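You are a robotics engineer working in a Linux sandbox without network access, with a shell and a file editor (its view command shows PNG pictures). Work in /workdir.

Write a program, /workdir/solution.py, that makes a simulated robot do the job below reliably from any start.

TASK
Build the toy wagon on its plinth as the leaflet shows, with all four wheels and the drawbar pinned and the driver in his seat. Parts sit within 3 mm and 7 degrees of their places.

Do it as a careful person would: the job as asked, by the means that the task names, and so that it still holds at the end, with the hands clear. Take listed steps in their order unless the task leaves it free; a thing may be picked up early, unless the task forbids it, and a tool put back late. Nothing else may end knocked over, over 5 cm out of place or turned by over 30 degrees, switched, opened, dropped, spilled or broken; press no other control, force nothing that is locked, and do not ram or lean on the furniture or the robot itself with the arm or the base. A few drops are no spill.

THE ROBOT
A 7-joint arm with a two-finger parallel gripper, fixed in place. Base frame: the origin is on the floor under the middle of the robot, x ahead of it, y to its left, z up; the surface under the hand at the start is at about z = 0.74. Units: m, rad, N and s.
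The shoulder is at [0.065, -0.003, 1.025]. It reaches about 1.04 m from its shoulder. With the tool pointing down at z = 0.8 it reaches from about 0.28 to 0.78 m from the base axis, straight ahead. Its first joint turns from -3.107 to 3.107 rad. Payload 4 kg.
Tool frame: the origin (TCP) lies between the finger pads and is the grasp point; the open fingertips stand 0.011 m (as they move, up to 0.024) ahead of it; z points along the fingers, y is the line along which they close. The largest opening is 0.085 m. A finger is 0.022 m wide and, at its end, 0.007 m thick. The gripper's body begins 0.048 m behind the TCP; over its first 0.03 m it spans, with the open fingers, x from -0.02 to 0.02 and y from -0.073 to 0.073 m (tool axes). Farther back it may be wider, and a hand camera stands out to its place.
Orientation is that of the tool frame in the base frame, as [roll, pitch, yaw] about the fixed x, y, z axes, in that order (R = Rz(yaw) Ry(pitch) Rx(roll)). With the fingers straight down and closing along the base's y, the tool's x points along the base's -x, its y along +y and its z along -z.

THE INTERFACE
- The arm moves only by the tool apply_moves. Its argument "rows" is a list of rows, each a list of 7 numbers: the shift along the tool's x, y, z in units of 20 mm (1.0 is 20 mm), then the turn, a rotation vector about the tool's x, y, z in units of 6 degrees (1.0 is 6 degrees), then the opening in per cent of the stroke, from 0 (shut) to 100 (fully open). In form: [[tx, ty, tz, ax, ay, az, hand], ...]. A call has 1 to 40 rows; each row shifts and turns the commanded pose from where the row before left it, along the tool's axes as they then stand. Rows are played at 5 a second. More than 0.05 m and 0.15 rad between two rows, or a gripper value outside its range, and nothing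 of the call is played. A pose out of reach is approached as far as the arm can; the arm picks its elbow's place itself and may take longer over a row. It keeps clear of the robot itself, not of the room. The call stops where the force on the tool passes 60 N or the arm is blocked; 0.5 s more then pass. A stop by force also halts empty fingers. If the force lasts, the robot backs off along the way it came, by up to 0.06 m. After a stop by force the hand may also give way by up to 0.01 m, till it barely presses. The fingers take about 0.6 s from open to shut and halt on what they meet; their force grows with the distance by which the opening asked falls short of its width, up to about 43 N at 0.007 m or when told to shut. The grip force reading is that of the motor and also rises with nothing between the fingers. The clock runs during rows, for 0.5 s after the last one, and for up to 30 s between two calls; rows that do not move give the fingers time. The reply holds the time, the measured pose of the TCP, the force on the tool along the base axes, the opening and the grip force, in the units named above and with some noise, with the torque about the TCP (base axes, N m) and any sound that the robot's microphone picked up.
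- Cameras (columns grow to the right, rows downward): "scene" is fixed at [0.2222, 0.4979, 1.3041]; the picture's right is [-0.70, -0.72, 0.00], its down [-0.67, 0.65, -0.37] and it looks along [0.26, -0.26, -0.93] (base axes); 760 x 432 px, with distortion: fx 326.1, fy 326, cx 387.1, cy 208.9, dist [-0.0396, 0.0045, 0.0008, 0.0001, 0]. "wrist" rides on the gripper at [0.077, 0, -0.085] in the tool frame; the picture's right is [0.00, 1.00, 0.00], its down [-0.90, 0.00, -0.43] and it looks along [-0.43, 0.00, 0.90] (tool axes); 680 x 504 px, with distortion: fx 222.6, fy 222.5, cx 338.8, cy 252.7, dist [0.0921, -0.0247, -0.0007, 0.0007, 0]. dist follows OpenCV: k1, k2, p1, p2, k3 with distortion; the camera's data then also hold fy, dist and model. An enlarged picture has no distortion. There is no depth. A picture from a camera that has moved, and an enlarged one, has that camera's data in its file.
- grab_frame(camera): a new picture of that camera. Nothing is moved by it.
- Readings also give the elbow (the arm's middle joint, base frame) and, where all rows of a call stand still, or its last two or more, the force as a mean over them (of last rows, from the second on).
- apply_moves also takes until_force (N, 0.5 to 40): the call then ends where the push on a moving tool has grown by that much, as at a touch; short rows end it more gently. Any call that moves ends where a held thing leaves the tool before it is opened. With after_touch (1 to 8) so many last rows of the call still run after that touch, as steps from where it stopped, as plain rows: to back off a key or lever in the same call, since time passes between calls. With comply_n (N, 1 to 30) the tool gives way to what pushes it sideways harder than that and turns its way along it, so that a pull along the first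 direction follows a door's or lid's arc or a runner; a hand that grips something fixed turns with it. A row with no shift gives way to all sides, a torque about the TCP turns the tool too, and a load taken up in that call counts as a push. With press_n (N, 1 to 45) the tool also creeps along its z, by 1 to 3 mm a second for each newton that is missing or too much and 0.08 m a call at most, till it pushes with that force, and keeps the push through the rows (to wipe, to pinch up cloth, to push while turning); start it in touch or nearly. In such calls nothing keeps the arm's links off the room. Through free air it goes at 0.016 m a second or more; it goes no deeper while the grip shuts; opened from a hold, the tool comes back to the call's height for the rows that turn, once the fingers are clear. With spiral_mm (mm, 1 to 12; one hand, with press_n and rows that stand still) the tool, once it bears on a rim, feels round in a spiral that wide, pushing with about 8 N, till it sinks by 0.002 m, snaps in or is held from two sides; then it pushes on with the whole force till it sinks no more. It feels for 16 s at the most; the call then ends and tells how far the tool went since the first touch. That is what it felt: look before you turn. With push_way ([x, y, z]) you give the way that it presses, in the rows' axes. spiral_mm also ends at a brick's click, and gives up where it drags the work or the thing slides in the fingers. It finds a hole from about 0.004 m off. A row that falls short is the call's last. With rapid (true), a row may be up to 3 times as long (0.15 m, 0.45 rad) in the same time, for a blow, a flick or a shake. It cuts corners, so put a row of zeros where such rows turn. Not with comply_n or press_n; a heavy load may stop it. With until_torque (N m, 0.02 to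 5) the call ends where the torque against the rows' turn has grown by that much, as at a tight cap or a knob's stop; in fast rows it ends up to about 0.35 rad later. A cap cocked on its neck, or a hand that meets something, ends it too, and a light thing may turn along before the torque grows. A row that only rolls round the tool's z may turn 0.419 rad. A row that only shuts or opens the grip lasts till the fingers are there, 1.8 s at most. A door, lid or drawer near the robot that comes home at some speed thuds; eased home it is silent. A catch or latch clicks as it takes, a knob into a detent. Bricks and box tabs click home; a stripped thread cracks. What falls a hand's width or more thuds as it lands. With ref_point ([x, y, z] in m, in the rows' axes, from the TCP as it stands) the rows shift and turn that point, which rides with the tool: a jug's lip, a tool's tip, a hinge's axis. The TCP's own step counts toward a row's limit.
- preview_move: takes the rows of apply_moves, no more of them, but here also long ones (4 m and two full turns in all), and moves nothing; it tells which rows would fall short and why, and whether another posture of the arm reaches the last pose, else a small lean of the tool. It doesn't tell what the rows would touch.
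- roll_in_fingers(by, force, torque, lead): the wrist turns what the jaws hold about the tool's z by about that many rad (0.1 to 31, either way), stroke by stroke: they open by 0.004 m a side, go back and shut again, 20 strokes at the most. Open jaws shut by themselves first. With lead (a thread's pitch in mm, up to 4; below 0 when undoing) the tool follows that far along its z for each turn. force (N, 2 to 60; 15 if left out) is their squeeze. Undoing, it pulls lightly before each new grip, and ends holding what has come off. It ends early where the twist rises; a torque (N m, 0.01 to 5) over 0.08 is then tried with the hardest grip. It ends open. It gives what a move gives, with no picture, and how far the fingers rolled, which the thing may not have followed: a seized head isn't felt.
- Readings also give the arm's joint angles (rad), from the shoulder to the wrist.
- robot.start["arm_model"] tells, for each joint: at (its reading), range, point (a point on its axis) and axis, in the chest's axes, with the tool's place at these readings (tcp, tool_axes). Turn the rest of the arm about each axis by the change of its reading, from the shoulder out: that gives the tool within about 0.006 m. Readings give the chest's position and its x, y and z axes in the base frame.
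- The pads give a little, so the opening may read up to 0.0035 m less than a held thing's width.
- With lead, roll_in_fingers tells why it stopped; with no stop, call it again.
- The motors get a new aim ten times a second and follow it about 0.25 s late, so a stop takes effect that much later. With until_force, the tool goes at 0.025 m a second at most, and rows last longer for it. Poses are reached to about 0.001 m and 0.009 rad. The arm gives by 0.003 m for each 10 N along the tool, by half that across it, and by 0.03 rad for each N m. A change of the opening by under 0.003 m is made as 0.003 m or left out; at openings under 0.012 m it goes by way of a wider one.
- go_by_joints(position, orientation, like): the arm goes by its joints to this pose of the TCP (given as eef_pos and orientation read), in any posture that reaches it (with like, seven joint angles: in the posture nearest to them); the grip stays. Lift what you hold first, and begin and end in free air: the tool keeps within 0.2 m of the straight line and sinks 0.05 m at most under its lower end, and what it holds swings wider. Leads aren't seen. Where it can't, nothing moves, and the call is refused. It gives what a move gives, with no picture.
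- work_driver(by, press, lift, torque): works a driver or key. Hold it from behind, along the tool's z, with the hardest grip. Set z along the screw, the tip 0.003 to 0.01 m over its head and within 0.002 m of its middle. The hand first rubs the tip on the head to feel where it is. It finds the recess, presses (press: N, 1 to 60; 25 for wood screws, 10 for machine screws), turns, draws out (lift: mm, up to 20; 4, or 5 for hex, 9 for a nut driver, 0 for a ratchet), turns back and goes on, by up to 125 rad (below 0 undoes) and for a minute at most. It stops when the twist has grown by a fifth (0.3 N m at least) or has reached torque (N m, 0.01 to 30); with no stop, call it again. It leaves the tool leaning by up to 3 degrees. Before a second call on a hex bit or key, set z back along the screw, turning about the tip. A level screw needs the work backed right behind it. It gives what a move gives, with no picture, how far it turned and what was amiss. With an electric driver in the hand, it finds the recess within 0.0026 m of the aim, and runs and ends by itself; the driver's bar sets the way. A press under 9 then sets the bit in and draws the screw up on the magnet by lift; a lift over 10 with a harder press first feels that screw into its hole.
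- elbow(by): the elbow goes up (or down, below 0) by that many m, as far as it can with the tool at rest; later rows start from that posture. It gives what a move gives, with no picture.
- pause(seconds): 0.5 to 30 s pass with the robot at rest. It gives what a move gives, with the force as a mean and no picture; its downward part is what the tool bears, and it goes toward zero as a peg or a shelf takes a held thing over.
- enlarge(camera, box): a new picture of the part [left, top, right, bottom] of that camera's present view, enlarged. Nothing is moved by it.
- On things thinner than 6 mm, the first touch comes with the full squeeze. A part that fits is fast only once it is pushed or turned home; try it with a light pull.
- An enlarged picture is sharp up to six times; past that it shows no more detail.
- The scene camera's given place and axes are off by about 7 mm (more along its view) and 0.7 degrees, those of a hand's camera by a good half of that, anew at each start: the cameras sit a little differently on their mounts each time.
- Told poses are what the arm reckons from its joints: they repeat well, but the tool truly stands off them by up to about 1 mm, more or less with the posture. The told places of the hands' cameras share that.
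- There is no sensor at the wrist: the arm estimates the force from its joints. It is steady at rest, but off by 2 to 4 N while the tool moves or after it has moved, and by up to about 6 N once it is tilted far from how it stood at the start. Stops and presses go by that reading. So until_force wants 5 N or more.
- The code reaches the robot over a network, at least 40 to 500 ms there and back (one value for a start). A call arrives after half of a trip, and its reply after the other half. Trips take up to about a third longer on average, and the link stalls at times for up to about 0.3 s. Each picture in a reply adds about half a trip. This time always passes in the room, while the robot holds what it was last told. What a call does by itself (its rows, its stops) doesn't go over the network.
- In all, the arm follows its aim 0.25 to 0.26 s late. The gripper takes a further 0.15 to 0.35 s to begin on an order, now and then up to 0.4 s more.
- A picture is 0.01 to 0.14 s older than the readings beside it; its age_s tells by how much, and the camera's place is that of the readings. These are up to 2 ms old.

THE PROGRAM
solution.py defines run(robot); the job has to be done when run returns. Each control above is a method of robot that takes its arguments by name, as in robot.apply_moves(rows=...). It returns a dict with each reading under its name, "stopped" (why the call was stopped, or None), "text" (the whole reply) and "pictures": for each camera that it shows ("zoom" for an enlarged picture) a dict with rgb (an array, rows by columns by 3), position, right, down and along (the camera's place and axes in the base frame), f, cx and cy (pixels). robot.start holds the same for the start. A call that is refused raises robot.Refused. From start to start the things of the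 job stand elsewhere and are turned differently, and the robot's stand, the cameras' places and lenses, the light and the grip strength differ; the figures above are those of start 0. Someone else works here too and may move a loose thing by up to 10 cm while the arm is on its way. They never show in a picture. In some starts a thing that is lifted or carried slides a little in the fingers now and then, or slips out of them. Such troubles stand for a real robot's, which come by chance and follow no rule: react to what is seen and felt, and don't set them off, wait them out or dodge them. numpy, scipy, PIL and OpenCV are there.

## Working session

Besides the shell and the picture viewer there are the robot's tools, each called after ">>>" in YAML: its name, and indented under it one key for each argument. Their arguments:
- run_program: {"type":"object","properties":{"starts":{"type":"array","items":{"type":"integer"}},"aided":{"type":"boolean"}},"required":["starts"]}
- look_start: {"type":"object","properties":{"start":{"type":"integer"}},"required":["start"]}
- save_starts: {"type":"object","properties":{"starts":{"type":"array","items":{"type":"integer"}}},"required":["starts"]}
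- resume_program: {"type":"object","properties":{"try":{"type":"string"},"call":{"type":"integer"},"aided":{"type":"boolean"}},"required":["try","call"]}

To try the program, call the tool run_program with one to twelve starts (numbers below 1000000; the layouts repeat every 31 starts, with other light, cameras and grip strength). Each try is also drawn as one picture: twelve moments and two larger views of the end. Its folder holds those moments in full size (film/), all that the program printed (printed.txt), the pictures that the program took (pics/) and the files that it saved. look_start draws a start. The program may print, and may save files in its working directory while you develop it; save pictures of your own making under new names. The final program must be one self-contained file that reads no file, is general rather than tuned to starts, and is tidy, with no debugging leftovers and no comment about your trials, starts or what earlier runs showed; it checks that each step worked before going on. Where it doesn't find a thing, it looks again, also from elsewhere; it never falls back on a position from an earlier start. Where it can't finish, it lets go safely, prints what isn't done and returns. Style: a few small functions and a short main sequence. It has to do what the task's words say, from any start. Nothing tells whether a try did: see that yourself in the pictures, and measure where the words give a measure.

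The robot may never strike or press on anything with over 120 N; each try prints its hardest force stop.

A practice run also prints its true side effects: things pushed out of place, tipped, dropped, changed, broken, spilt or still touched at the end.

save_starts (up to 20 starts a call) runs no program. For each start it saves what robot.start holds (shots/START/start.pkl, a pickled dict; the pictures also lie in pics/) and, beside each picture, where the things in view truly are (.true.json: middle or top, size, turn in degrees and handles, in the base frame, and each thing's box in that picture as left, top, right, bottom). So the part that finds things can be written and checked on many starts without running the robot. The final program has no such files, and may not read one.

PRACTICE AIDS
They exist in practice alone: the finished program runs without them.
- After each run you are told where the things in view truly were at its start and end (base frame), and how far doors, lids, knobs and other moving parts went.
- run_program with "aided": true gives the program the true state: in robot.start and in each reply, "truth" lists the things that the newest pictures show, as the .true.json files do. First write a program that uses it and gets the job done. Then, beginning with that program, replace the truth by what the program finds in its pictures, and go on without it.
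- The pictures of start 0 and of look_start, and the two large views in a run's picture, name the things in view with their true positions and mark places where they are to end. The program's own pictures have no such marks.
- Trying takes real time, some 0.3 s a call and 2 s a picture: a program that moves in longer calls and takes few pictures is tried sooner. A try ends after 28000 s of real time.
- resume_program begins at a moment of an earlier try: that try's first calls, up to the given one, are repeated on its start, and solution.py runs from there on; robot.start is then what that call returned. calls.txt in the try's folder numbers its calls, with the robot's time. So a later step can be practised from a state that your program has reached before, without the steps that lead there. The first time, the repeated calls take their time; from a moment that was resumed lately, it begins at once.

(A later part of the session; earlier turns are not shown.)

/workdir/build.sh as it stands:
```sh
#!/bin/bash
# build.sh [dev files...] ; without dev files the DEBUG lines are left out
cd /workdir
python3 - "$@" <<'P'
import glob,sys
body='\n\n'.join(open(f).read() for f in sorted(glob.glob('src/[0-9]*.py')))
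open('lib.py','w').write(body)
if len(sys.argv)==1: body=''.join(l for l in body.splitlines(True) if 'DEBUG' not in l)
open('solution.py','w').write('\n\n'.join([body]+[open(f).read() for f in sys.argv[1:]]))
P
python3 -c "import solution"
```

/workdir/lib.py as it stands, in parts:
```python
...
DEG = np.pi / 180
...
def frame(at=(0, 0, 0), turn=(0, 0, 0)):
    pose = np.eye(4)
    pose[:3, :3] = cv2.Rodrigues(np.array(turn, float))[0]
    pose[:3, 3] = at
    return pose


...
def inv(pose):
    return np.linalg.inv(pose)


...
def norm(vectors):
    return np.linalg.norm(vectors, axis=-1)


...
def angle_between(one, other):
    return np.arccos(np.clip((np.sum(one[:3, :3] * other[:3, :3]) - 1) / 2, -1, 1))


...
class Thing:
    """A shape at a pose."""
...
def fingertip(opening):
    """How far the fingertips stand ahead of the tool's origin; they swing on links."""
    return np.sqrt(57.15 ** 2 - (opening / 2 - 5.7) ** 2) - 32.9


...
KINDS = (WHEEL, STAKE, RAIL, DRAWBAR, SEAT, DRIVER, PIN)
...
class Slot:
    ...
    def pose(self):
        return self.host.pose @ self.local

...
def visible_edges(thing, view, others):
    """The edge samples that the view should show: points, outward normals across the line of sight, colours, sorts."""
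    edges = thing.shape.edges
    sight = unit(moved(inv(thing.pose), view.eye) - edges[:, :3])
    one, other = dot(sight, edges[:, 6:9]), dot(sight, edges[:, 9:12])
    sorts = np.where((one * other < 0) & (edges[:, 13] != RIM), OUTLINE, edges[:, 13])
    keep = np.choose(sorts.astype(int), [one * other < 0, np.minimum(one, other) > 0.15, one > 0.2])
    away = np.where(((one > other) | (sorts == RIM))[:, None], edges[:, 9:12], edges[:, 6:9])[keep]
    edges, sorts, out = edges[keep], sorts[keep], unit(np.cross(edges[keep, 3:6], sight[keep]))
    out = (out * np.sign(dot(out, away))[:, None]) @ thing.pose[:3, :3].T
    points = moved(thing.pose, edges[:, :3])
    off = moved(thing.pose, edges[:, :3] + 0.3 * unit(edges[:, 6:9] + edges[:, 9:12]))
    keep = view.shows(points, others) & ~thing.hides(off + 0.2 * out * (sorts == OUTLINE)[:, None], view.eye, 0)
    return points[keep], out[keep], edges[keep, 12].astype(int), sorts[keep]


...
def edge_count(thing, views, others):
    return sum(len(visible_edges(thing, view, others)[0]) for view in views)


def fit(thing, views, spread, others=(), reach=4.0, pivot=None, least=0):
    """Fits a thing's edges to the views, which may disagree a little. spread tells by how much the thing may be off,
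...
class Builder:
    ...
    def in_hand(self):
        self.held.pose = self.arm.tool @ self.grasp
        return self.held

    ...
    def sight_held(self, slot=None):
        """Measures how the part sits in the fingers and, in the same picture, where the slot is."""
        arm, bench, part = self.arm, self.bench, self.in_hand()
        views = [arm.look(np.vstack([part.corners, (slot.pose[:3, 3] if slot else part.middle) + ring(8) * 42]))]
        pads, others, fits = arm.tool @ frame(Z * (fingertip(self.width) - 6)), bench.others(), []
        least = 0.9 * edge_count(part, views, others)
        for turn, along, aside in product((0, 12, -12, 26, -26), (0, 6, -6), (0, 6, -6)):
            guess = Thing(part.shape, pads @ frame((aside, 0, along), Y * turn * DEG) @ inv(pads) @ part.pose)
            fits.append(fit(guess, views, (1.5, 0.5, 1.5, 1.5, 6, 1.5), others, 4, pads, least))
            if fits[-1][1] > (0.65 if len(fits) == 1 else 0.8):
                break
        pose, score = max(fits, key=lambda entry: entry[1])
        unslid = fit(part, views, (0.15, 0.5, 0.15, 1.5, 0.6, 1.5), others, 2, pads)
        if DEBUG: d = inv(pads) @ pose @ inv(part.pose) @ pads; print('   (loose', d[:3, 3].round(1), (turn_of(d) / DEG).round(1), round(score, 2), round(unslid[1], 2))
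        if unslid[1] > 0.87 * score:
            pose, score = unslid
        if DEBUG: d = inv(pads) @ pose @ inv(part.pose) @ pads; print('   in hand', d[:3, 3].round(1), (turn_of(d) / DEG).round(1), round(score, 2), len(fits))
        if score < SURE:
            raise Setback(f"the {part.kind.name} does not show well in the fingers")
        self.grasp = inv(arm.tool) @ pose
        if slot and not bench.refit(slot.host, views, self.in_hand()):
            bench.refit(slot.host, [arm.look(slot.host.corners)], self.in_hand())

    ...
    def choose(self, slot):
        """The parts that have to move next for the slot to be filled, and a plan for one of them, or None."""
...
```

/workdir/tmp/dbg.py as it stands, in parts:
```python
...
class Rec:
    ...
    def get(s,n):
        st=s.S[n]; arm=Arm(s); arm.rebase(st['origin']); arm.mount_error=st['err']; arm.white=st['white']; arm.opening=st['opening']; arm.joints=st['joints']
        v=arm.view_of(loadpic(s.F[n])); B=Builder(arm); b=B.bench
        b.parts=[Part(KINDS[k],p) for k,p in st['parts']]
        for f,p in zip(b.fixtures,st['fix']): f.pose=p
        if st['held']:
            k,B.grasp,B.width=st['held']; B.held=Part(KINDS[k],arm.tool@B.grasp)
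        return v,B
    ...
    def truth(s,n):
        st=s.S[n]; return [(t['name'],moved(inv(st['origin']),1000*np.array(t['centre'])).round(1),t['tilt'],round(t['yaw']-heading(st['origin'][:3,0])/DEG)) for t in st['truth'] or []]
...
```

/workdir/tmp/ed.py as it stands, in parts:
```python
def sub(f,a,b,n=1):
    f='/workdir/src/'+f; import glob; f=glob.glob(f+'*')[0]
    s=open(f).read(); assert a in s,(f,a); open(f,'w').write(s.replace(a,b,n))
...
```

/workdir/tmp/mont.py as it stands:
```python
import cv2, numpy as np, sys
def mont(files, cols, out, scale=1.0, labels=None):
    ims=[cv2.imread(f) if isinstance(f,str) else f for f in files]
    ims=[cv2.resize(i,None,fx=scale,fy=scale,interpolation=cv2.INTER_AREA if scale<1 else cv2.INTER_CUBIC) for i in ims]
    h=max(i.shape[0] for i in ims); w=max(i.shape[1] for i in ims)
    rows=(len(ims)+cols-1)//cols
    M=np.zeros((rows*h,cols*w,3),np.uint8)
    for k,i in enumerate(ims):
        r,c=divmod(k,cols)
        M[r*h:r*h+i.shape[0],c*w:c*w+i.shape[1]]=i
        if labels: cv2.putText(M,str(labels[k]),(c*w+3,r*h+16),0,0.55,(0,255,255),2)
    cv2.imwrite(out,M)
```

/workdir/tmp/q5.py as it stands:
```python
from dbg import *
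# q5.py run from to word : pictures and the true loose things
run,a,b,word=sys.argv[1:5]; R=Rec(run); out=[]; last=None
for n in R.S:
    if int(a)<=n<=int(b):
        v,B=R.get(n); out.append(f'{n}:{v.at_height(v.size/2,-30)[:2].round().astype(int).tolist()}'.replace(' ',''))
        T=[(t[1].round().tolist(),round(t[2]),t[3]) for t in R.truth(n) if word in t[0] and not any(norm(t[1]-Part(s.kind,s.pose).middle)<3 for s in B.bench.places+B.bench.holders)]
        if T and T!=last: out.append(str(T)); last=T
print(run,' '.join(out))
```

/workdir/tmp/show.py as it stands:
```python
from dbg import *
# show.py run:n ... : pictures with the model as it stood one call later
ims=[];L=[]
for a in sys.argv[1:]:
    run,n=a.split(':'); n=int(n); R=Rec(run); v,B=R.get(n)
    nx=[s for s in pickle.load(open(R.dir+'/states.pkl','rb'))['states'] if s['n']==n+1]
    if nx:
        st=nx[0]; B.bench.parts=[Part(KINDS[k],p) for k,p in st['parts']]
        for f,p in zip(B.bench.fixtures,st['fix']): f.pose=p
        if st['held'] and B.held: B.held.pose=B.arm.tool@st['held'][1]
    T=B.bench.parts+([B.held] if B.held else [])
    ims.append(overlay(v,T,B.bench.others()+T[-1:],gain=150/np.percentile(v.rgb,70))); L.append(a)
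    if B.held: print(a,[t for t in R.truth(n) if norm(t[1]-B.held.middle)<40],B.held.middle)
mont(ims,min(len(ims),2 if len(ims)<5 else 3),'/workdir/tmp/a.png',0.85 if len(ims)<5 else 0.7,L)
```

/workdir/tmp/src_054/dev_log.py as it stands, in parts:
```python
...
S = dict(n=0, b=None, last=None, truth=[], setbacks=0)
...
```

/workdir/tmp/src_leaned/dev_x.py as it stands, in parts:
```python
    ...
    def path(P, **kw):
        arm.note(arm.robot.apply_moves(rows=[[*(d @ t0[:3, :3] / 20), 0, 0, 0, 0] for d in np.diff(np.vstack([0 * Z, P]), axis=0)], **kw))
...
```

```bash
cd /workdir; head -5 runs/061_start12451/log.txt | cut -c1-150; awk '$1>=584 && $1<=606' runs/061_start12451/log.txt | cut -c1-170 | head -50
```

```text
# notes (mm; chassis frame: origin deck centre, x=u away from robot, y=v left, z absolute)
leaflet: 1 chassis 2 wheels 3 4 pins 4 drawbar 5 its pin 6 stakes 7 rails 8 seat (back toward rails) 9 driver
deck +-100 x +-40, z799..815; holes (-88,0) (-52,+-18) (-8,+-28) (82,+-28); axles u=+-62 z=787 d12 end 88 pin hole 77.5; blocks +-12 x +-48 z775..799
stands (-50|40,+-195) 64x32x12; stake block 76x76x20 at(-18,322.5); pin blocks u=-130 top 780 holes v=265,305,345,-265,-305; seat block (-160,-152)
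mat u-230..115 v+-440 top 752; table 740, edge u=-250; leaflet foot u=137, v 80..430
truth lists max 16 things. pins creep on mat. someone moves parts (seat tipped after move)
   6       stopped: row 5: the force on the tool changed by as much a
  23    host [-0.1  0.8 -0.1] -0.01 0.56
  23    examine wheel [ -50. -194.  -32.] [-0.2  0.7  0.3] 0.93
  23    host [-0.7  0.8  0. ] 0.07 0.37
  23    examine wheel [-50. 195. -32.] [-0.   2.1  0.3] 0.96
 584    blob stake [-11.   22.1   7.4] [ 1.    0.03 -0.  ] 0.93
 584 STEP 12 stake
 584   route 17.7 [([5.0, 52.0, 7.0], 16, [-8.0, 29.0, -12.0])]
 586    track stake [-10.   23.3   7.9] 0.88
 586    blob linchpin [-47.4  -6.   14. ] [ 0.93 -0.   -0.37] 0.26
 590    shut 15.0 of 15.0 [-0.3 -0.8 -0.6] [ 1.9 -2.2  0.6]
 594    (loose [-0.5  0.2  0. ] [0.2 1.1 0.6] 0.81 0.92
 594    in hand [-0.   0.3 -0.2] [-0.1 -0.5  0.3] 0.92 1
 594    host [0.2 0.8 0. ] 0.11 0.97
 597    pushed [-0.8  0.7  0.2] of 12.0 [3.1 0.5 1.4]
 601    host [ 0.   0.8 -0.1] 0.12 0.9
 601    examine stake [ -8.  29. -12.] [-1.4  2.  22.6] 0.36
 605    host [-0.2  0.6 -0. ] 0.08 0.95
 605    examine stake [ -8.  29. -12.] [ 9.6  1.  22.4] 0.2
 605 STEP 12 stake
 605   route 11.2 [([-43.0, 347.0, -58.0], 6, [-8.0, 29.0, -12.0])]
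```

```bash
cd /workdir && export OMP_NUM_THREADS=1 && sed -n '594,602p' runs/061_start12451/calls.txt | cut -c1-200; python3 tmp/q5.py 061_start12451 592 606 "stake" | cut -c1-700; python3 tmp/show.py 061_start12451:594 061_start12451:601 061_start12451:603 061_start12451:605
```

```text
594 1435.5 s enlarge
595 1437.1 s apply_moves
596 1438.3 s apply_moves
597 1441.3 s apply_moves
598 1442.6 s apply_moves
599 1444.4 s apply_moves
600 1445.8 s apply_moves
601 1446.1 s enlarge
602 1451.8 s apply_moves
061_start12451 594:[-7,31] [([-8.0, 28.0, 44.0], 180, 64)] 601:[-11,16] [([-37.0, -49.0, -21.0], 142, -84), ([162.0, -107.0, -67.0], 90, 40), ([169.0, -70.0, -67.0], 90, 90)] 603:[4,24] 605:[-19,38]
061_start12451:594 [('turned stake', array([-8.2, 27.8, 44. ]), 180, 64)] [-8.21 28.22 40.73]
```

View /workdir/tmp/a.png

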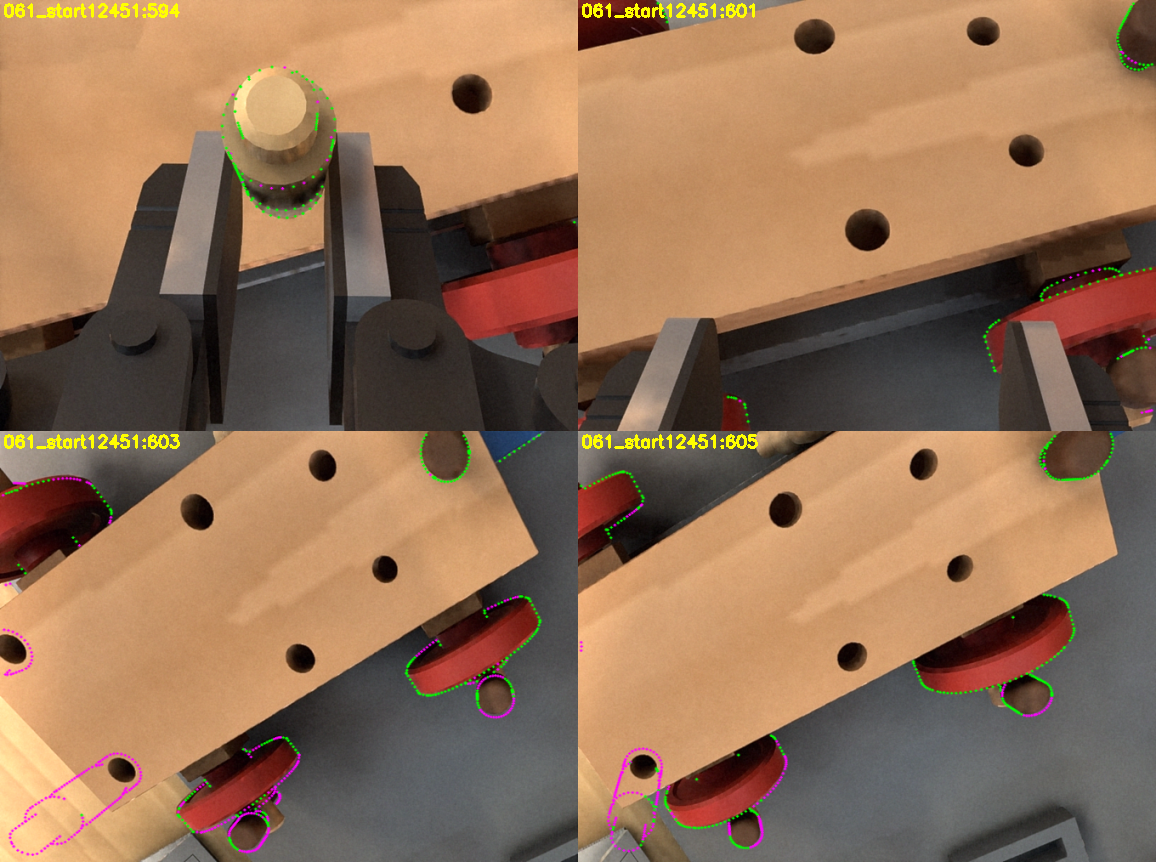

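```bash
cd /workdir && export OMP_NUM_THREADS=1 && cat > tmp/held.py <<'E'
from dbg import *
# held.py tag pattern kinds : re-run sight_held on recorded views, compare with truth
lib.DEBUG=False
tag,pat=sys.argv[1:3]; kinds=sys.argv[3:]
res={}
for d in sorted(glob.glob('/workdir/runs/'+pat)):
    run=d.split('/')[-1]
    try: R=Rec(run)
    except Exception as e: continue
    L=open(d+'/log.txt').read().splitlines()
    ns=[int(l.split()[0]) for l in L if 'in hand' in l]
    for n in ns:
        if n not in R.S or not R.S[n]['held']: continue
        if kinds and KINDS[R.S[n]['held'][0]].name not in kinds: continue
        v,B=R.get(n); B.arm.look=lambda *a,**k: v
        name=B.held.kind.name; before=B.in_hand().pose
        T=[t for t in R.truth(n) if name in t[0] and norm(t[1]-B.held.middle)<25]
        try: B.sight_held(); ok=True
        except Setback: ok=False
        p=B.in_hand(); tilt=np.degrees(np.arccos(abs(p.pose[2,2])))
        err=(norm(T[0][1]-p.middle), abs(tilt-min(T[0][2],180-T[0][2]))) if T else (np.nan,np.nan)
        res[run,n]=(name,ok,err,angle_between(before,p.pose)/DEG,p.middle)
pickle.dump(res,open(f'/workdir/tmp/held_{tag}.pkl','wb'))
for k in sorted(set(r[0] for r in res.values())):
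    rs={key:r for key,r in res.items() if r[0]==k}; e=np.array([r[2] for r in rs.values()])
    print(k,len(rs),'refused',sum(not r[1] for r in rs.values()),'median',np.nanmedian(e,0),'bad',[(key[0][4:],key[1],np.round(r[2],1).tolist()) for key,r in rs.items() if r[2][0]>4 or (k!='wheel' and r[2][1]>5)][:8])
E
(time python3 tmp/held.py old '061_*' 2>&1 | grep -v Warn | cut -c1-400) 2>&1 | tail -14
```

```text
drawbar 14 refused 0 median [1.29 0.56] bad []
driver 10 refused 0 median [0.64 0.38] bad []
linchpin 123 refused 0 median [0.75 0.35] bad [('start12471', 301, [0.9, 5.7]), ('start12471', 307, [0.2, 6.6])]
seat 28 refused 0 median [1.05 0.34] bad []
side rail 47 refused 0 median [0.82 0.45] bad []
stake 51 refused 0 median [0.91 0.42] bad [('start12451', 565, [9.0, 17.4]), ('start12451', 567, [15.6, 32.8]), ('start12471', 597, [6.0, 27.4]), ('start12471', 616, [9.3, 26.1])]
wheel 43 refused 0 median [0.66 0.2 ] bad []

real	0m44.270s
user	0m43.741s
sys	0m0.231s
```

```bash
cd /workdir && export OMP_NUM_THREADS=1 && awk '$1>=590 && $1<=620' runs/061_start12471/log.txt | cut -c1-120 | grep -v host | head -30; python3 tmp/show.py 061_start12471:597 061_start12471:616 061_start12471:301 061_start12471:307
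```

```text
 593    shut 14.8 of 15.0 [0.3 0.  0.3] [-0.1 -0.3  0.5]
 597    (loose [-0.1 -0.1  0.8] [-0.   0.3  0. ] 0.65 0.63
 597    in hand [ 0.3 -0.1  0.3] [-0.1  0.  -0. ] 0.63 1
 600    pushed [0.1 0.6 0.4] of 12.0 [-1.3  1.1  2.2]
 604    examine stake [ 82.  29. -12.] [-0.3  0.1  0.3] 0.93
 604 STEP 11 stake
 604   route 11.4 [([-42.0, 300.0, -59.0], 6, [82.0, -27.0, -12.0])]
 606    examine stake [-42. 300. -60.] [-0.4  0.5  0.3] 0.98
 610    shut 14.8 of 15.0 [ 0.4 -0.2 -0.5] [-0.6 -0.1  0.4]
 614    (loose [ 4.4 -0.2  9.1] [ -0.5 -26.8  -0.4] 0.76 0.62
 614    in hand [ 4.4 -0.2  9.1] [ -0.5 -26.8  -0.4] 0.76 45
 616    (loose [ 3.2 -0.   5. ] [-0.   1.4 -0. ] 0.69 0.74
 616    in hand [0.  0.2 0. ] [-0.7 -0.5 -0. ] 0.74 45
 616 Setback: the stake has slid too far in the fingers
 618       stopped: row 21: the force on the tool changed by as much 
061_start12471:597 [('turned stake', array([82.5, 27.5, 41. ]), 0, -134)] [82.55 27.17 41.05]
061_start12471:616 [('turned stake', array([ 85.1, -23.5,  49. ]), 27, -119)] [ 81.69 -27.01  41.09]
061_start12471:301 [('wooden linchpin', array([-130.8,  263.1,   -3. ]), 6, 178)] [-129.72  260.57   -3.41]
061_start12471:307 [('wooden linchpin', array([-131.8,  265.1,   -4. ]), 7, 180)] [-132.64  268.21   -3.9 ]
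```

View /workdir/tmp/a.png

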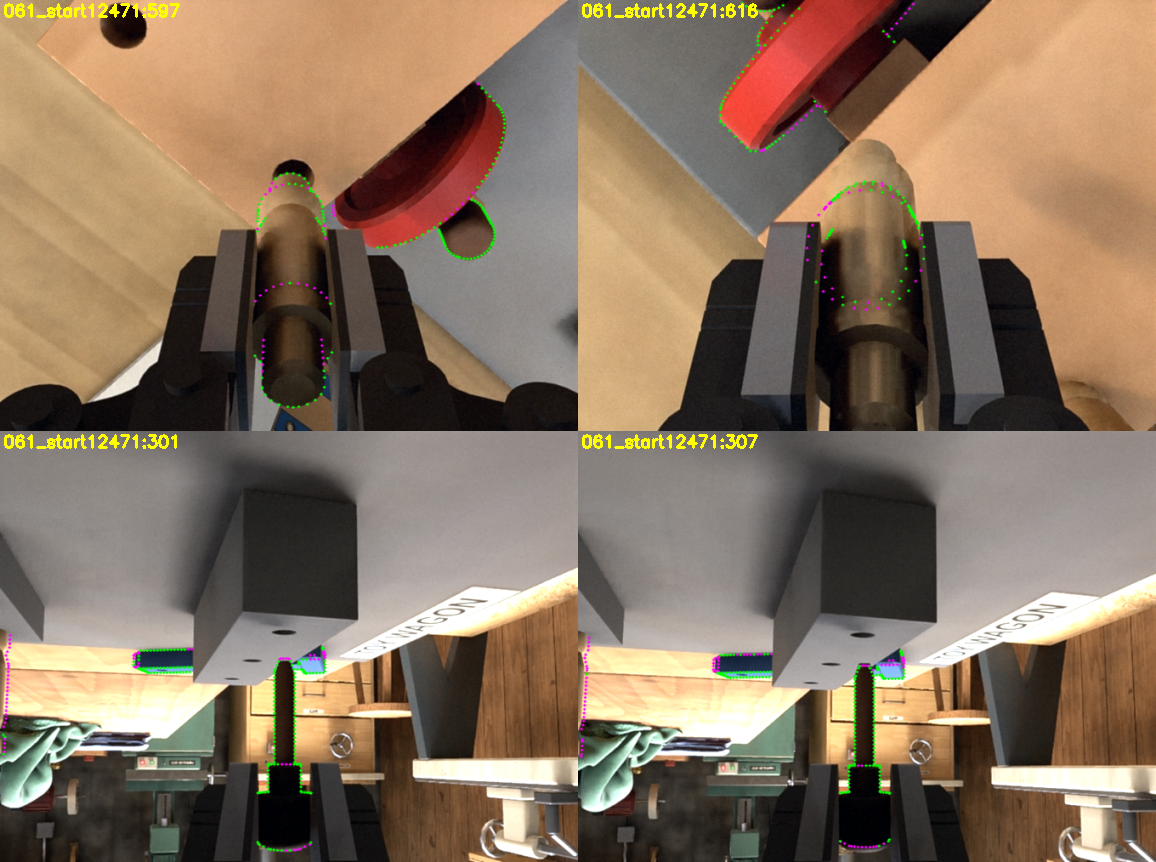

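```bash
cd /workdir && export OMP_NUM_THREADS=1 && cp -r src tmp/src_061 && cat tmp/ed.py && python3 - <<'E'
import sys; sys.path.insert(0,'tmp')
from ed import *
sub('30',"""    keep = np.choose(sorts.astype(int), [one * other < 0, np.minimum(one, other) > 0.15, one > 0.2])
""","""    keep = np.choose(sorts.astype(int), [one * other < 0, np.minimum(one, other) > 0.15, one > 0.2])
    keep &= norm(np.cross(edges[:, 3:6], sight)) > 0.35  # an edge seen end on would count many times over
""")
E
./build.sh src/dev_log.py && (python3 tmp/held.py cut '061_*' 2>&1 | grep -v Warn | cut -c1-400)
```

```text
def sub(f,a,b,n=1):
    f='/workdir/src/'+f; import glob; f=glob.glob(f+'*')[0]
    s=open(f).read(); assert a in s,(f,a); open(f,'w').write(s.replace(a,b,n))
def cut(f,a,b,new):
    f='/workdir/src/'+f; import glob; f=glob.glob(f+'*')[0]
    s=open(f).read(); i=s.index(a); j=s.index(b,i+1) if b else len(s); open(f,'w').write(s[:i]+new+s[j:])
drawbar 14 refused 0 median [1.32 0.57] bad []
driver 10 refused 0 median [0.65 0.38] bad []
linchpin 123 refused 0 median [0.77 0.37] bad [('start12471', 301, [0.9, 5.7]), ('start12471', 307, [0.2, 6.7])]
seat 28 refused 0 median [1.05 0.34] bad []
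side rail 47 refused 0 median [0.82 0.39] bad []
stake 51 refused 0 median [0.92 0.42] bad [('start12451', 567, [15.6, 32.4]), ('start12471', 616, [9.3, 26.6])]
wheel 43 refused 0 median [0.66 0.2 ] bad []
```

```bash
cd /workdir && export OMP_NUM_THREADS=1 && cat > tmp/held2.py <<'E'
from dbg import *
lib.DEBUG=False
out=[]
for d in sorted(glob.glob('/workdir/runs/'+sys.argv[1])):
    run=d.split('/')[-1]; R=Rec(run)
    for n in [int(l.split()[0]) for l in open(d+'/log.txt') if 'in hand' in l]:
        if n not in R.S or not R.S[n]['held'] or KINDS[R.S[n]['held'][0]].name!=sys.argv[2]: continue
        v,B=R.get(n); part=B.in_hand(); arm=B.arm; views=[v]
        pads, others, fits = arm.tool @ frame(Z * (fingertip(B.width) - 6)), B.bench.others(), []
        least = 0.9 * edge_count(part, views, others)
        for turn, along, aside in product((0, 12, -12, 26, -26), (0, 6, -6), (0, 6, -6)):
            guess = Thing(part.shape, pads @ frame((aside, 0, along), Y * turn * DEG) @ inv(pads) @ part.pose)
            fits.append(fit(guess, views, (1.5, 0.5, 1.5, 1.5, 6, 1.5), others, 4, pads, least))
        un = fit(part, views, (0.15, 0.5, 0.15, 1.5, 0.6, 1.5), others, 2, pads)[1]
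        far=[f for f in fits if np.arccos(min(1,abs(f[0][:3,2]@part.pose[:3,2])))>6*DEG]
        b=max(far,key=lambda f:f[1])
        out.append((un/b[1],run[9:],n,round(un,2),round(fits[0][1],2),round(b[1],2),round(angle_between(b[0],part.pose)/DEG)))
for o in sorted(out)[:8]: print(o[1:])
E
python3 tmp/held2.py '061_*' stake 2>&1 | sed 's/np.float64//g' > tmp/h_stake.txt & python3 tmp/held.py cut '04[14]_*' 2>&1 | grep -v Warn | cut -c1-500; wait; cat tmp/h_stake.txt
```

```text
  print(k,len(rs),'refused',sum(not r[1] for r in rs.values()),'median',np.nanmedian(e,0),'bad',[(key[0][4:],key[1],np.round(r[2],1).tolist()) for key,r in rs.items() if r[2][0]>4 or (k!='wheel' and r[2][1]>5)][:8])
drawbar 29 refused 0 median [1.23 0.5 ] bad []
driver 14 refused 0 median [nan nan] bad []
linchpin 319 refused 0 median [0.98 0.36] bad [('start6216', 424, [2.0, 8.2]), ('start6216', 620, [2.1, 6.3]), ('start6216', 622, [4.7, 17.8]), ('start6219', 231, [1.4, 5.4]), ('start6219', 236, [1.8, 7.2]), ('start6219', 241, [2.9, 9.1])]
seat 35 refused 0 median [0.81 0.4 ] bad []
side rail 33 refused 0 median [0.85 0.5 ] bad []
stake 97 refused 0 median [0.99 0.38] bad []
wheel 87 refused 0 median [0.84 0.2 ] bad []
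('12471', 686, (0.46), (0.86), (0.89), 7)
('12471', 664, (0.66), (0.76), (0.74), 8)
('12471', 616, (0.57), (0.55), (0.65), 18)
('12451', 565, (0.61), (0.62), (0.67), 18)
('12451', 567, (0.72), (0.75), (0.79), 12)
('12456', 544, (0.8), (0.78), (0.85), 6)
('12456', 563, (0.81), (0.85), (0.87), 7)
('12471', 597, (0.64), (0.66), (0.68), 13)
```

```bash
cd /workdir && export OMP_NUM_THREADS=1 && python3 - <<'E'
import sys; sys.path.insert(0,'tmp')
from ed import *
sub('30',"""    keep &= norm(np.cross(edges[:, 3:6], sight)) > 0.35  # an edge seen end on would count many times over
""","""    keep &= norm(np.cross(edges[:, 3:6], sight)) > np.arange(len(edges)) * 0.618 % 1  # fewer where foreshortened
""")
E
./build.sh src/dev_log.py && python3 tmp/held2.py '061_*' stake 2>&1 | sed 's/np.float64//g'; sed -n 1,110p src/20_shapes.py
```

```text
('12471', 686, (0.46), (0.91), (0.87), 6)
('12451', 565, (0.49), (0.61), (0.68), 18)
('12471', 664, (0.61), (0.7), (0.78), 23)
('12471', 597, (0.6), (0.64), (0.73), 29)
('12471', 614, (0.59), (0.68), (0.7), 26)
('12480', 534, (0.64), (0.67), (0.76), 28)
('12431', 546, (0.63), (0.66), (0.73), 35)
('9330', 519, (0.71), (0.76), (0.8), 26)
# ---------------------------------------------------------------- shapes

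GREY, WOOD, BROWN, RED, BLUE, YELLOW = range(6)
OUTLINE, CREASE, RIM = range(3)
CORNERS = np.array(list(product((-1, 1), repeat=3)))


class Shape:
    """A rigid body: solids that hide and hinder, balls that fill it, hulls to draw it and edge samples to fit it."""

    def __init__(self, step=1.5):
        self.step = step
        self.solids, self.hulls = [], []
        self.balls, self.corners = np.zeros((0, 4)), np.zeros((0, 3))
        self.edges = np.zeros((0, 14))  # point, tangent, the normals of both faces, colour, sort of edge

    def add_edges(self, points, tangents, one, other, colour, sort):
        columns = np.broadcast_arrays(points, tangents, one, other)
        self.edges = np.vstack([self.edges, np.hstack([*columns, np.tile([colour, sort], (len(points), 1))])])

    def add_solid(self, pose, half, is_round, corners, colour):
        self.solids.append((pose, half, is_round))
        self.hulls.append((corners, colour))
        self.corners = np.vstack([self.corners, corners])
        radius = half.min()
        room = (half - radius) * ((0.7, 0.7, 1) if is_round else 1)
        grid = [np.linspace(-r, r, min(int(np.ceil(1.3 * r / radius)) + 1, 16)) for r in room]
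        inner = [[*moved(pose, centre), radius] for centre in product(*grid)]
        outer = [[*corner, 0] for corner in corners[::2 if is_round else 1]]
        self.balls = np.vstack([self.balls, inner, outer])

    def box(self, xs, ys, zs, colour=GREY, at=np.eye(4)):
        low, high = np.sort([xs, ys, zs]).T
        half, pose = (high - low) / 2, at @ frame((high + low) / 2)
        self.add_solid(pose, half, False, moved(pose, CORNERS * half), colour)
        for k, i, j in product(range(3), (-1, 1), (-1, 1)):
            along, one, other = np.roll(pose[:3, :3].T, -k, axis=0) * [[1], [i], [j]]
            a, b, c = np.roll(half, -k)
            points = pose[:3, 3] + one * b + other * c + np.outer(middles(2 * a, self.step) * a, along)
            self.add_edges(points, along, one, other, colour, CREASE)
        return self

    def turned(self, profile, colour=GREY, at=np.eye(4)):
        """A body of revolution about z; the profile lists (height, radius) from the bottom up."""
        profile = np.array([(profile[0][0], 0), *profile, (profile[-1][0], 0)], float)
        slopes, turn = unit(np.diff(profile, axis=0)), at[:3, :3].T
        for (height, radius), before, after in zip(profile[1:], slopes, slopes[1:]):
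            if before[1] * after[0] > before[0] * after[1]:
                out = ring(max(12, int(2 * np.pi * radius / self.step)))
                faces = [(out * rise - Z * flare) @ turn for rise, flare in (before, after)]
                self.add_edges(moved(at, out * radius + Z * height), np.cross(Z, out) @ turn, *faces, colour, OUTLINE)
        for (z0, r0), (z1, r1), (rise, flare) in zip(profile, profile[1:], slopes):
            if z1 > z0:
                corners = moved(at, np.vstack([ring(16) * r0 + Z * z0, ring(16) * r1 + Z * z1]))
                half = np.array([min(r0, r1), min(r0, r1), (z1 - z0) / 2])
                self.add_solid(at @ frame(Z * (z0 + z1) / 2), half, True, corners, colour)
                faces, out = ring(60), unit(ring(60) + np.roll(ring(60), 1, axis=0))
                faces = (faces * rise - Z * flare) @ turn
                for share in (middles(z1 - z0, self.step) + 1) / 2:
                    points = moved(at, out * (r0 + (r1 - r0) * share) + Z * (z0 + (z1 - z0) * share))
                    self.add_edges(points, (Z * rise + out * flare) @ turn, faces, np.roll(faces, 1, axis=0),
                                   colour, OUTLINE)
        return self

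    def hole(self, centre, radius, colour=GREY, facing=Z):
        out = moved(frame(turn=turn_between(Z, facing)), ring(20))
        self.add_edges(centre + out * radius, np.cross(facing, out), facing, -out, colour, RIM)
        return self

    def joined(self):
        """Drops the edges at which one box goes on as another."""
        past = 0.2 * (self.edges[:, 6:9] - self.edges[:, 9:12])
        gaps = [Thing(self, frame()).distance(self.edges[:, :3] + step) for step in (past, -past)]
        self.edges = self.edges[(np.minimum(*gaps) > 0) | (self.edges[:, 13] != CREASE)]
        return self

    @property
    def middle(self):
        return (self.corners.min(axis=0) + self.corners.max(axis=0)) / 2


class Thing:
    """A shape at a pose."""

    def __init__(self, shape, pose):
        self.shape, self.pose = shape, pose

    @property
    def middle(self):
        return moved(self.pose, self.shape.middle)

    @property
    def corners(self):
        return moved(self.pose, self.shape.corners)

    def distance(self, points):
        """How far the points are from the surface, below 0 inside."""
        nearest = np.full(len(points), np.inf)
        for pose, half, is_round in self.shape.solids:
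            over = np.abs(moved(inv(self.pose @ pose), points))
            over = np.column_stack([norm(over[:, :2]), over[:, 2]]) - half[1:] if is_round else over - half
            nearest = np.minimum(nearest, norm(np.maximum(over, 0)) + np.minimum(over.max(axis=1), 0))
        return nearest

    def hides(self, points, eye, grown):
        """Which of the points the thing, grown by a margin, hides from the eye."""
        hidden = np.zeros(len(points), bool)
        for pose, half, is_round in self.shape.solids:
            back, half = inv(self.pose @ pose), half + grown
            start = moved(back, points)
```

```bash
cd /workdir && export OMP_NUM_THREADS=1 && python3 - <<'E'
import sys; sys.path.insert(0,'tmp')
from ed import *
sub('30',"""    keep &= norm(np.cross(edges[:, 3:6], sight)) > np.arange(len(edges)) * 0.618 % 1  # fewer where foreshortened
""","""    keep &= norm(np.cross(edges[:, 3:6], sight)) > 0.35  # an edge seen end on would count many times over
""")
E
./build.sh src/dev_log.py; cat > tmp/held3.py <<'E'
from dbg import *
lib.DEBUG=False
for d in sorted(glob.glob('/workdir/runs/'+sys.argv[1])):
    run=d.split('/')[-1]
    try: R=Rec(run)
    except Exception: continue
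    for n in [int(l.split()[0]) for l in open(d+'/log.txt') if 'in hand' in l]:
        if n not in R.S or not R.S[n]['held']: continue
        v,B=R.get(n); part=B.in_hand(); arm=B.arm; views=[v]
        pads, others, fits = arm.tool @ frame(Z * (fingertip(B.width) - 6)), B.bench.others(), []
        least = 0.9 * edge_count(part, views, others)
        for turn, along, aside in product((0, 12, -12, 26, -26), (0, 6, -6), (0, 6, -6)):
            guess = Thing(part.shape, pads @ frame((aside, 0, along), Y * turn * DEG) @ inv(pads) @ part.pose)
            fits.append(fit(guess, views, (1.5, 0.5, 1.5, 1.5, 6, 1.5), others, 4, pads, least))
            if fits[-1][1] > (0.65 if len(fits) == 1 else 0.8): break
        if len(fits)==1: continue
        un = fit(part, views, (0.15, 0.5, 0.15, 1.5, 0.6, 1.5), others, 2, pads)
        b=max(fits,key=lambda f:f[1])
        T=[t for t in R.truth(n) if part.kind.name in t[0] and norm(t[1]-part.middle)<25]
        def err(p):
            if not T: return '?'
            return '%.0fmm/%.0fd'%(norm(T[0][1]-Thing(part.shape,p).middle), abs(np.degrees(np.arccos(min(1,abs(p[2,2]))))-min(T[0][2],180-T[0][2])))
        print(run,n,part.kind.name,'un %.2f %s | first %.2f %s | best %.2f %s turn %.0f'%(un[1],err(un[0]),fits[0][1],err(fits[0][0]),b[1],err(b[0]),angle_between(b[0],part.pose)/DEG),flush=True)
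E
(python3 tmp/held3.py '0[3456][0-4]_*' > tmp/h1.txt 2>&1 &  python3 tmp/held3.py '0[2345][5-9]_*' > tmp/h2.txt 2>&1; wait); cat tmp/h1.txt tmp/h2.txt | cut -c1-130 | head -70
```

```text
031_start13 556 stake un 0.64 0mm/0d | first 0.64 1mm/1d | best 0.67 9mm/12d turn 12
031_start13 651 driver un 0.62 ? | first 0.63 ? | best 0.67 ? turn 2
031_start13 665 driver un 0.63 ? | first 0.64 ? | best 0.70 ? turn 2
031_start17 787 driver un 0.70 ? | first 0.65 ? | best 0.71 ? turn 5
041_start2 1016 seat un 0.54 ? | first 0.57 ? | best 0.80 ? turn 11
041_start28 450 stake un 0.53 0mm/0d | first 0.58 1mm/0d | best 0.65 3mm/2d turn 2
044_start6213 738 stake un 0.74 1mm/0d | first 0.64 4mm/3d | best 0.76 3mm/13d turn 14
044_start6213 1340 driver un 0.74 ? | first 0.64 ? | best 0.76 ? turn 1
044_start6217 998 driver un 0.65 ? | first 0.61 ? | best 0.67 ? turn 2
044_start6230 1022 driver un 0.68 ? | first 0.64 ? | best 0.69 ? turn 1
061_start12451 565 stake un 0.61 1mm/1d | first 0.62 1mm/1d | best 0.67 10mm/17d turn 18
061_start12452 448 seat un 0.28 13mm/2d | first 0.30 12mm/4d | best 1.00 0mm/0d turn 1
061_start12471 614 stake un 0.63 1mm/1d | first 0.63 1mm/1d | best 0.68 2mm/1d turn 1
061_start12471 616 stake un 0.57 9mm/27d | first 0.55 8mm/25d | best 0.65 14mm/9d turn 18
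061_start12471 899 driver un 0.60 ? | first 0.58 ? | best 0.65 ? turn 1
026_start12 723 driver un 0.69 ? | first 0.60 ? | best 0.69 ? turn 1
026_start12 757 driver un 0.59 ? | first 0.65 ? | best 0.67 ? turn 9
026_start12 811 driver un 0.57 ? | first 0.57 ? | best 0.60 ? turn 1
026_start30 557 stake un 0.70 3mm/5d | first 0.64 3mm/4d | best 0.83 6mm/3d turn 2
026_start30 563 stake un 0.62 4mm/6d | first 0.65 2mm/4d | best 0.86 5mm/2d turn 5
026_start30 565 stake un 0.62 4mm/7d | first 0.59 4mm/6d | best 0.85 6mm/3d turn 4
036_start22 569 stake un 0.62 1mm/0d | first 0.61 0mm/0d | best 0.71 3mm/2d turn 2
```

```bash
cd /workdir && export OMP_NUM_THREADS=1 && python3 - <<'E'
import sys; sys.path.insert(0,'tmp')
from ed import *
sub('70',"pose, score = max(fits, key=lambda entry: entry[1])","pose, score = max(fits, key=lambda entry: entry[1] + 0.12 * (entry is fits[0]))")
E
./build.sh src/dev_log.py; cat tmp/t5.py | head -40; ls data/survey | wc -l; cat tmp/hue3.py | head -40
```

```text
import sys; sys.path.insert(0,'tmp')
from dbg import *
lib.DEBUG=len(sys.argv)>1
ims=[]
for s in map(int,sys.argv[1:]) if len(sys.argv)>1 else (0,1,3,4,11,14,16,23):
    d,V,T=survey(s); t=time.time()
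    b=Bench(); [b.refit(h,V) for h in {sl.host for sl in b.holders}]; [b.examine(sl,V) for sl in b.holders]; b.discover(V)
    print(s,round(time.time()-t,1),len(b.parts),'missing',[k.name for k in b.missing()])
    for p in b.parts:
        c=[(norm(q-p.middle),q,t['tilt']) for n,q,t in T if p.kind.name.split()[-1] in n]
        e=min(c,key=lambda a:a[0]) if c else (99,0,0)
        if e[0]>3: print('    ',p.kind.name,p.middle,p.pose[2,:3],e if e[0]<30 else '?')
    ims+=[overlay(v,b.parts,b.others()) for v in V]
mont(ims[:16],4,'tmp/a.png',0.72)
8
import sys; sys.path.insert(0,'/workdir/tmp')
from plain import *
lib.DEBUG=False
cases=sum((pickle.load(open(f,'rb')) for f in sorted(glob.glob('/workdir/tmp/pins_*.pkl'))),[])
H0=lib.HUES.copy()
def mk(off,dark=0):
    def likeness(rgb, colour):
        logs, hues = np.log(rgb + off), lib.HUES[colour]
        warmth, redness = logs @ np.float32([1, 0, -1]), logs @ np.float32([1, -2, 1])
        inside = np.minimum(np.minimum(warmth - hues[..., 0], hues[..., 1] - warmth), np.minimum(redness - hues[..., 2], hues[..., 3] - redness))
        return np.clip(0.5 + (inside + dark / (rgb.max(axis=-1) + 5) ** 2) / 0.14, 0, 1)
    return likeness
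VAR=eval(sys.argv[1]); PL={}; res={i:[] for i in range(len(VAR))}; px=[]
for run,sort,k,ns,pose in cases:
    P=PL.setdefault(run,None) or Plain(run); PL[run]=P
    V=[P.view(n,14 if sort=='hand' else 85) for n in ns]; b=Bench(); b.parts=[Part(s.kind,s.pose) for s in b.places[:4]]
    m=V[0].draw(np.zeros(V[0].rgb.shape[:2],np.uint8),Part(PIN,pose)); V[0].draw(m,V[0].fingers,())
    q=V[0].blurred(1.0)[cv2.erode(m,square(7))>0]; px.append((run,sort,q[::max(len(q)//300,1)]))
    for i,(off,brown,dark) in enumerate(VAR):
        lib.likeness=mk(off,dark); lib.HUES[BROWN]=brown or H0[BROWN]; p=Part(PIN,pose)
        if sort=='hand': sc=fit(p,V,(1.5,1.5,1.5,2,2,2),b.others(),3,least=0.9*edge_count(p,V,b.others()))[1]
        else: sc=b.rated(p,{v:b.evidence(v,BROWN) for v in V}).score
        res[i].append(sc)
pickle.dump(px,open('/workdir/tmp/pinpx.pkl','wb'))
odd=np.array(['9330' in c[0] for c in cases]); hand=np.array([c[1]=='hand' for c in cases])
neg=hand&np.array([c[3][0]<125 for c in cases])
for i,v in enumerate(VAR):
    r=np.array(res[i]); print(v,*('%s %s'%(nm,np.percentile(r[m],[0,10,50])) for nm,m in (('hand',hand&~odd&~neg),('9330',hand&odd&~neg),('lie',~hand&~odd),('9330',~hand&odd))),'neg',np.percentile(r[neg],[50,90,100]))
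```

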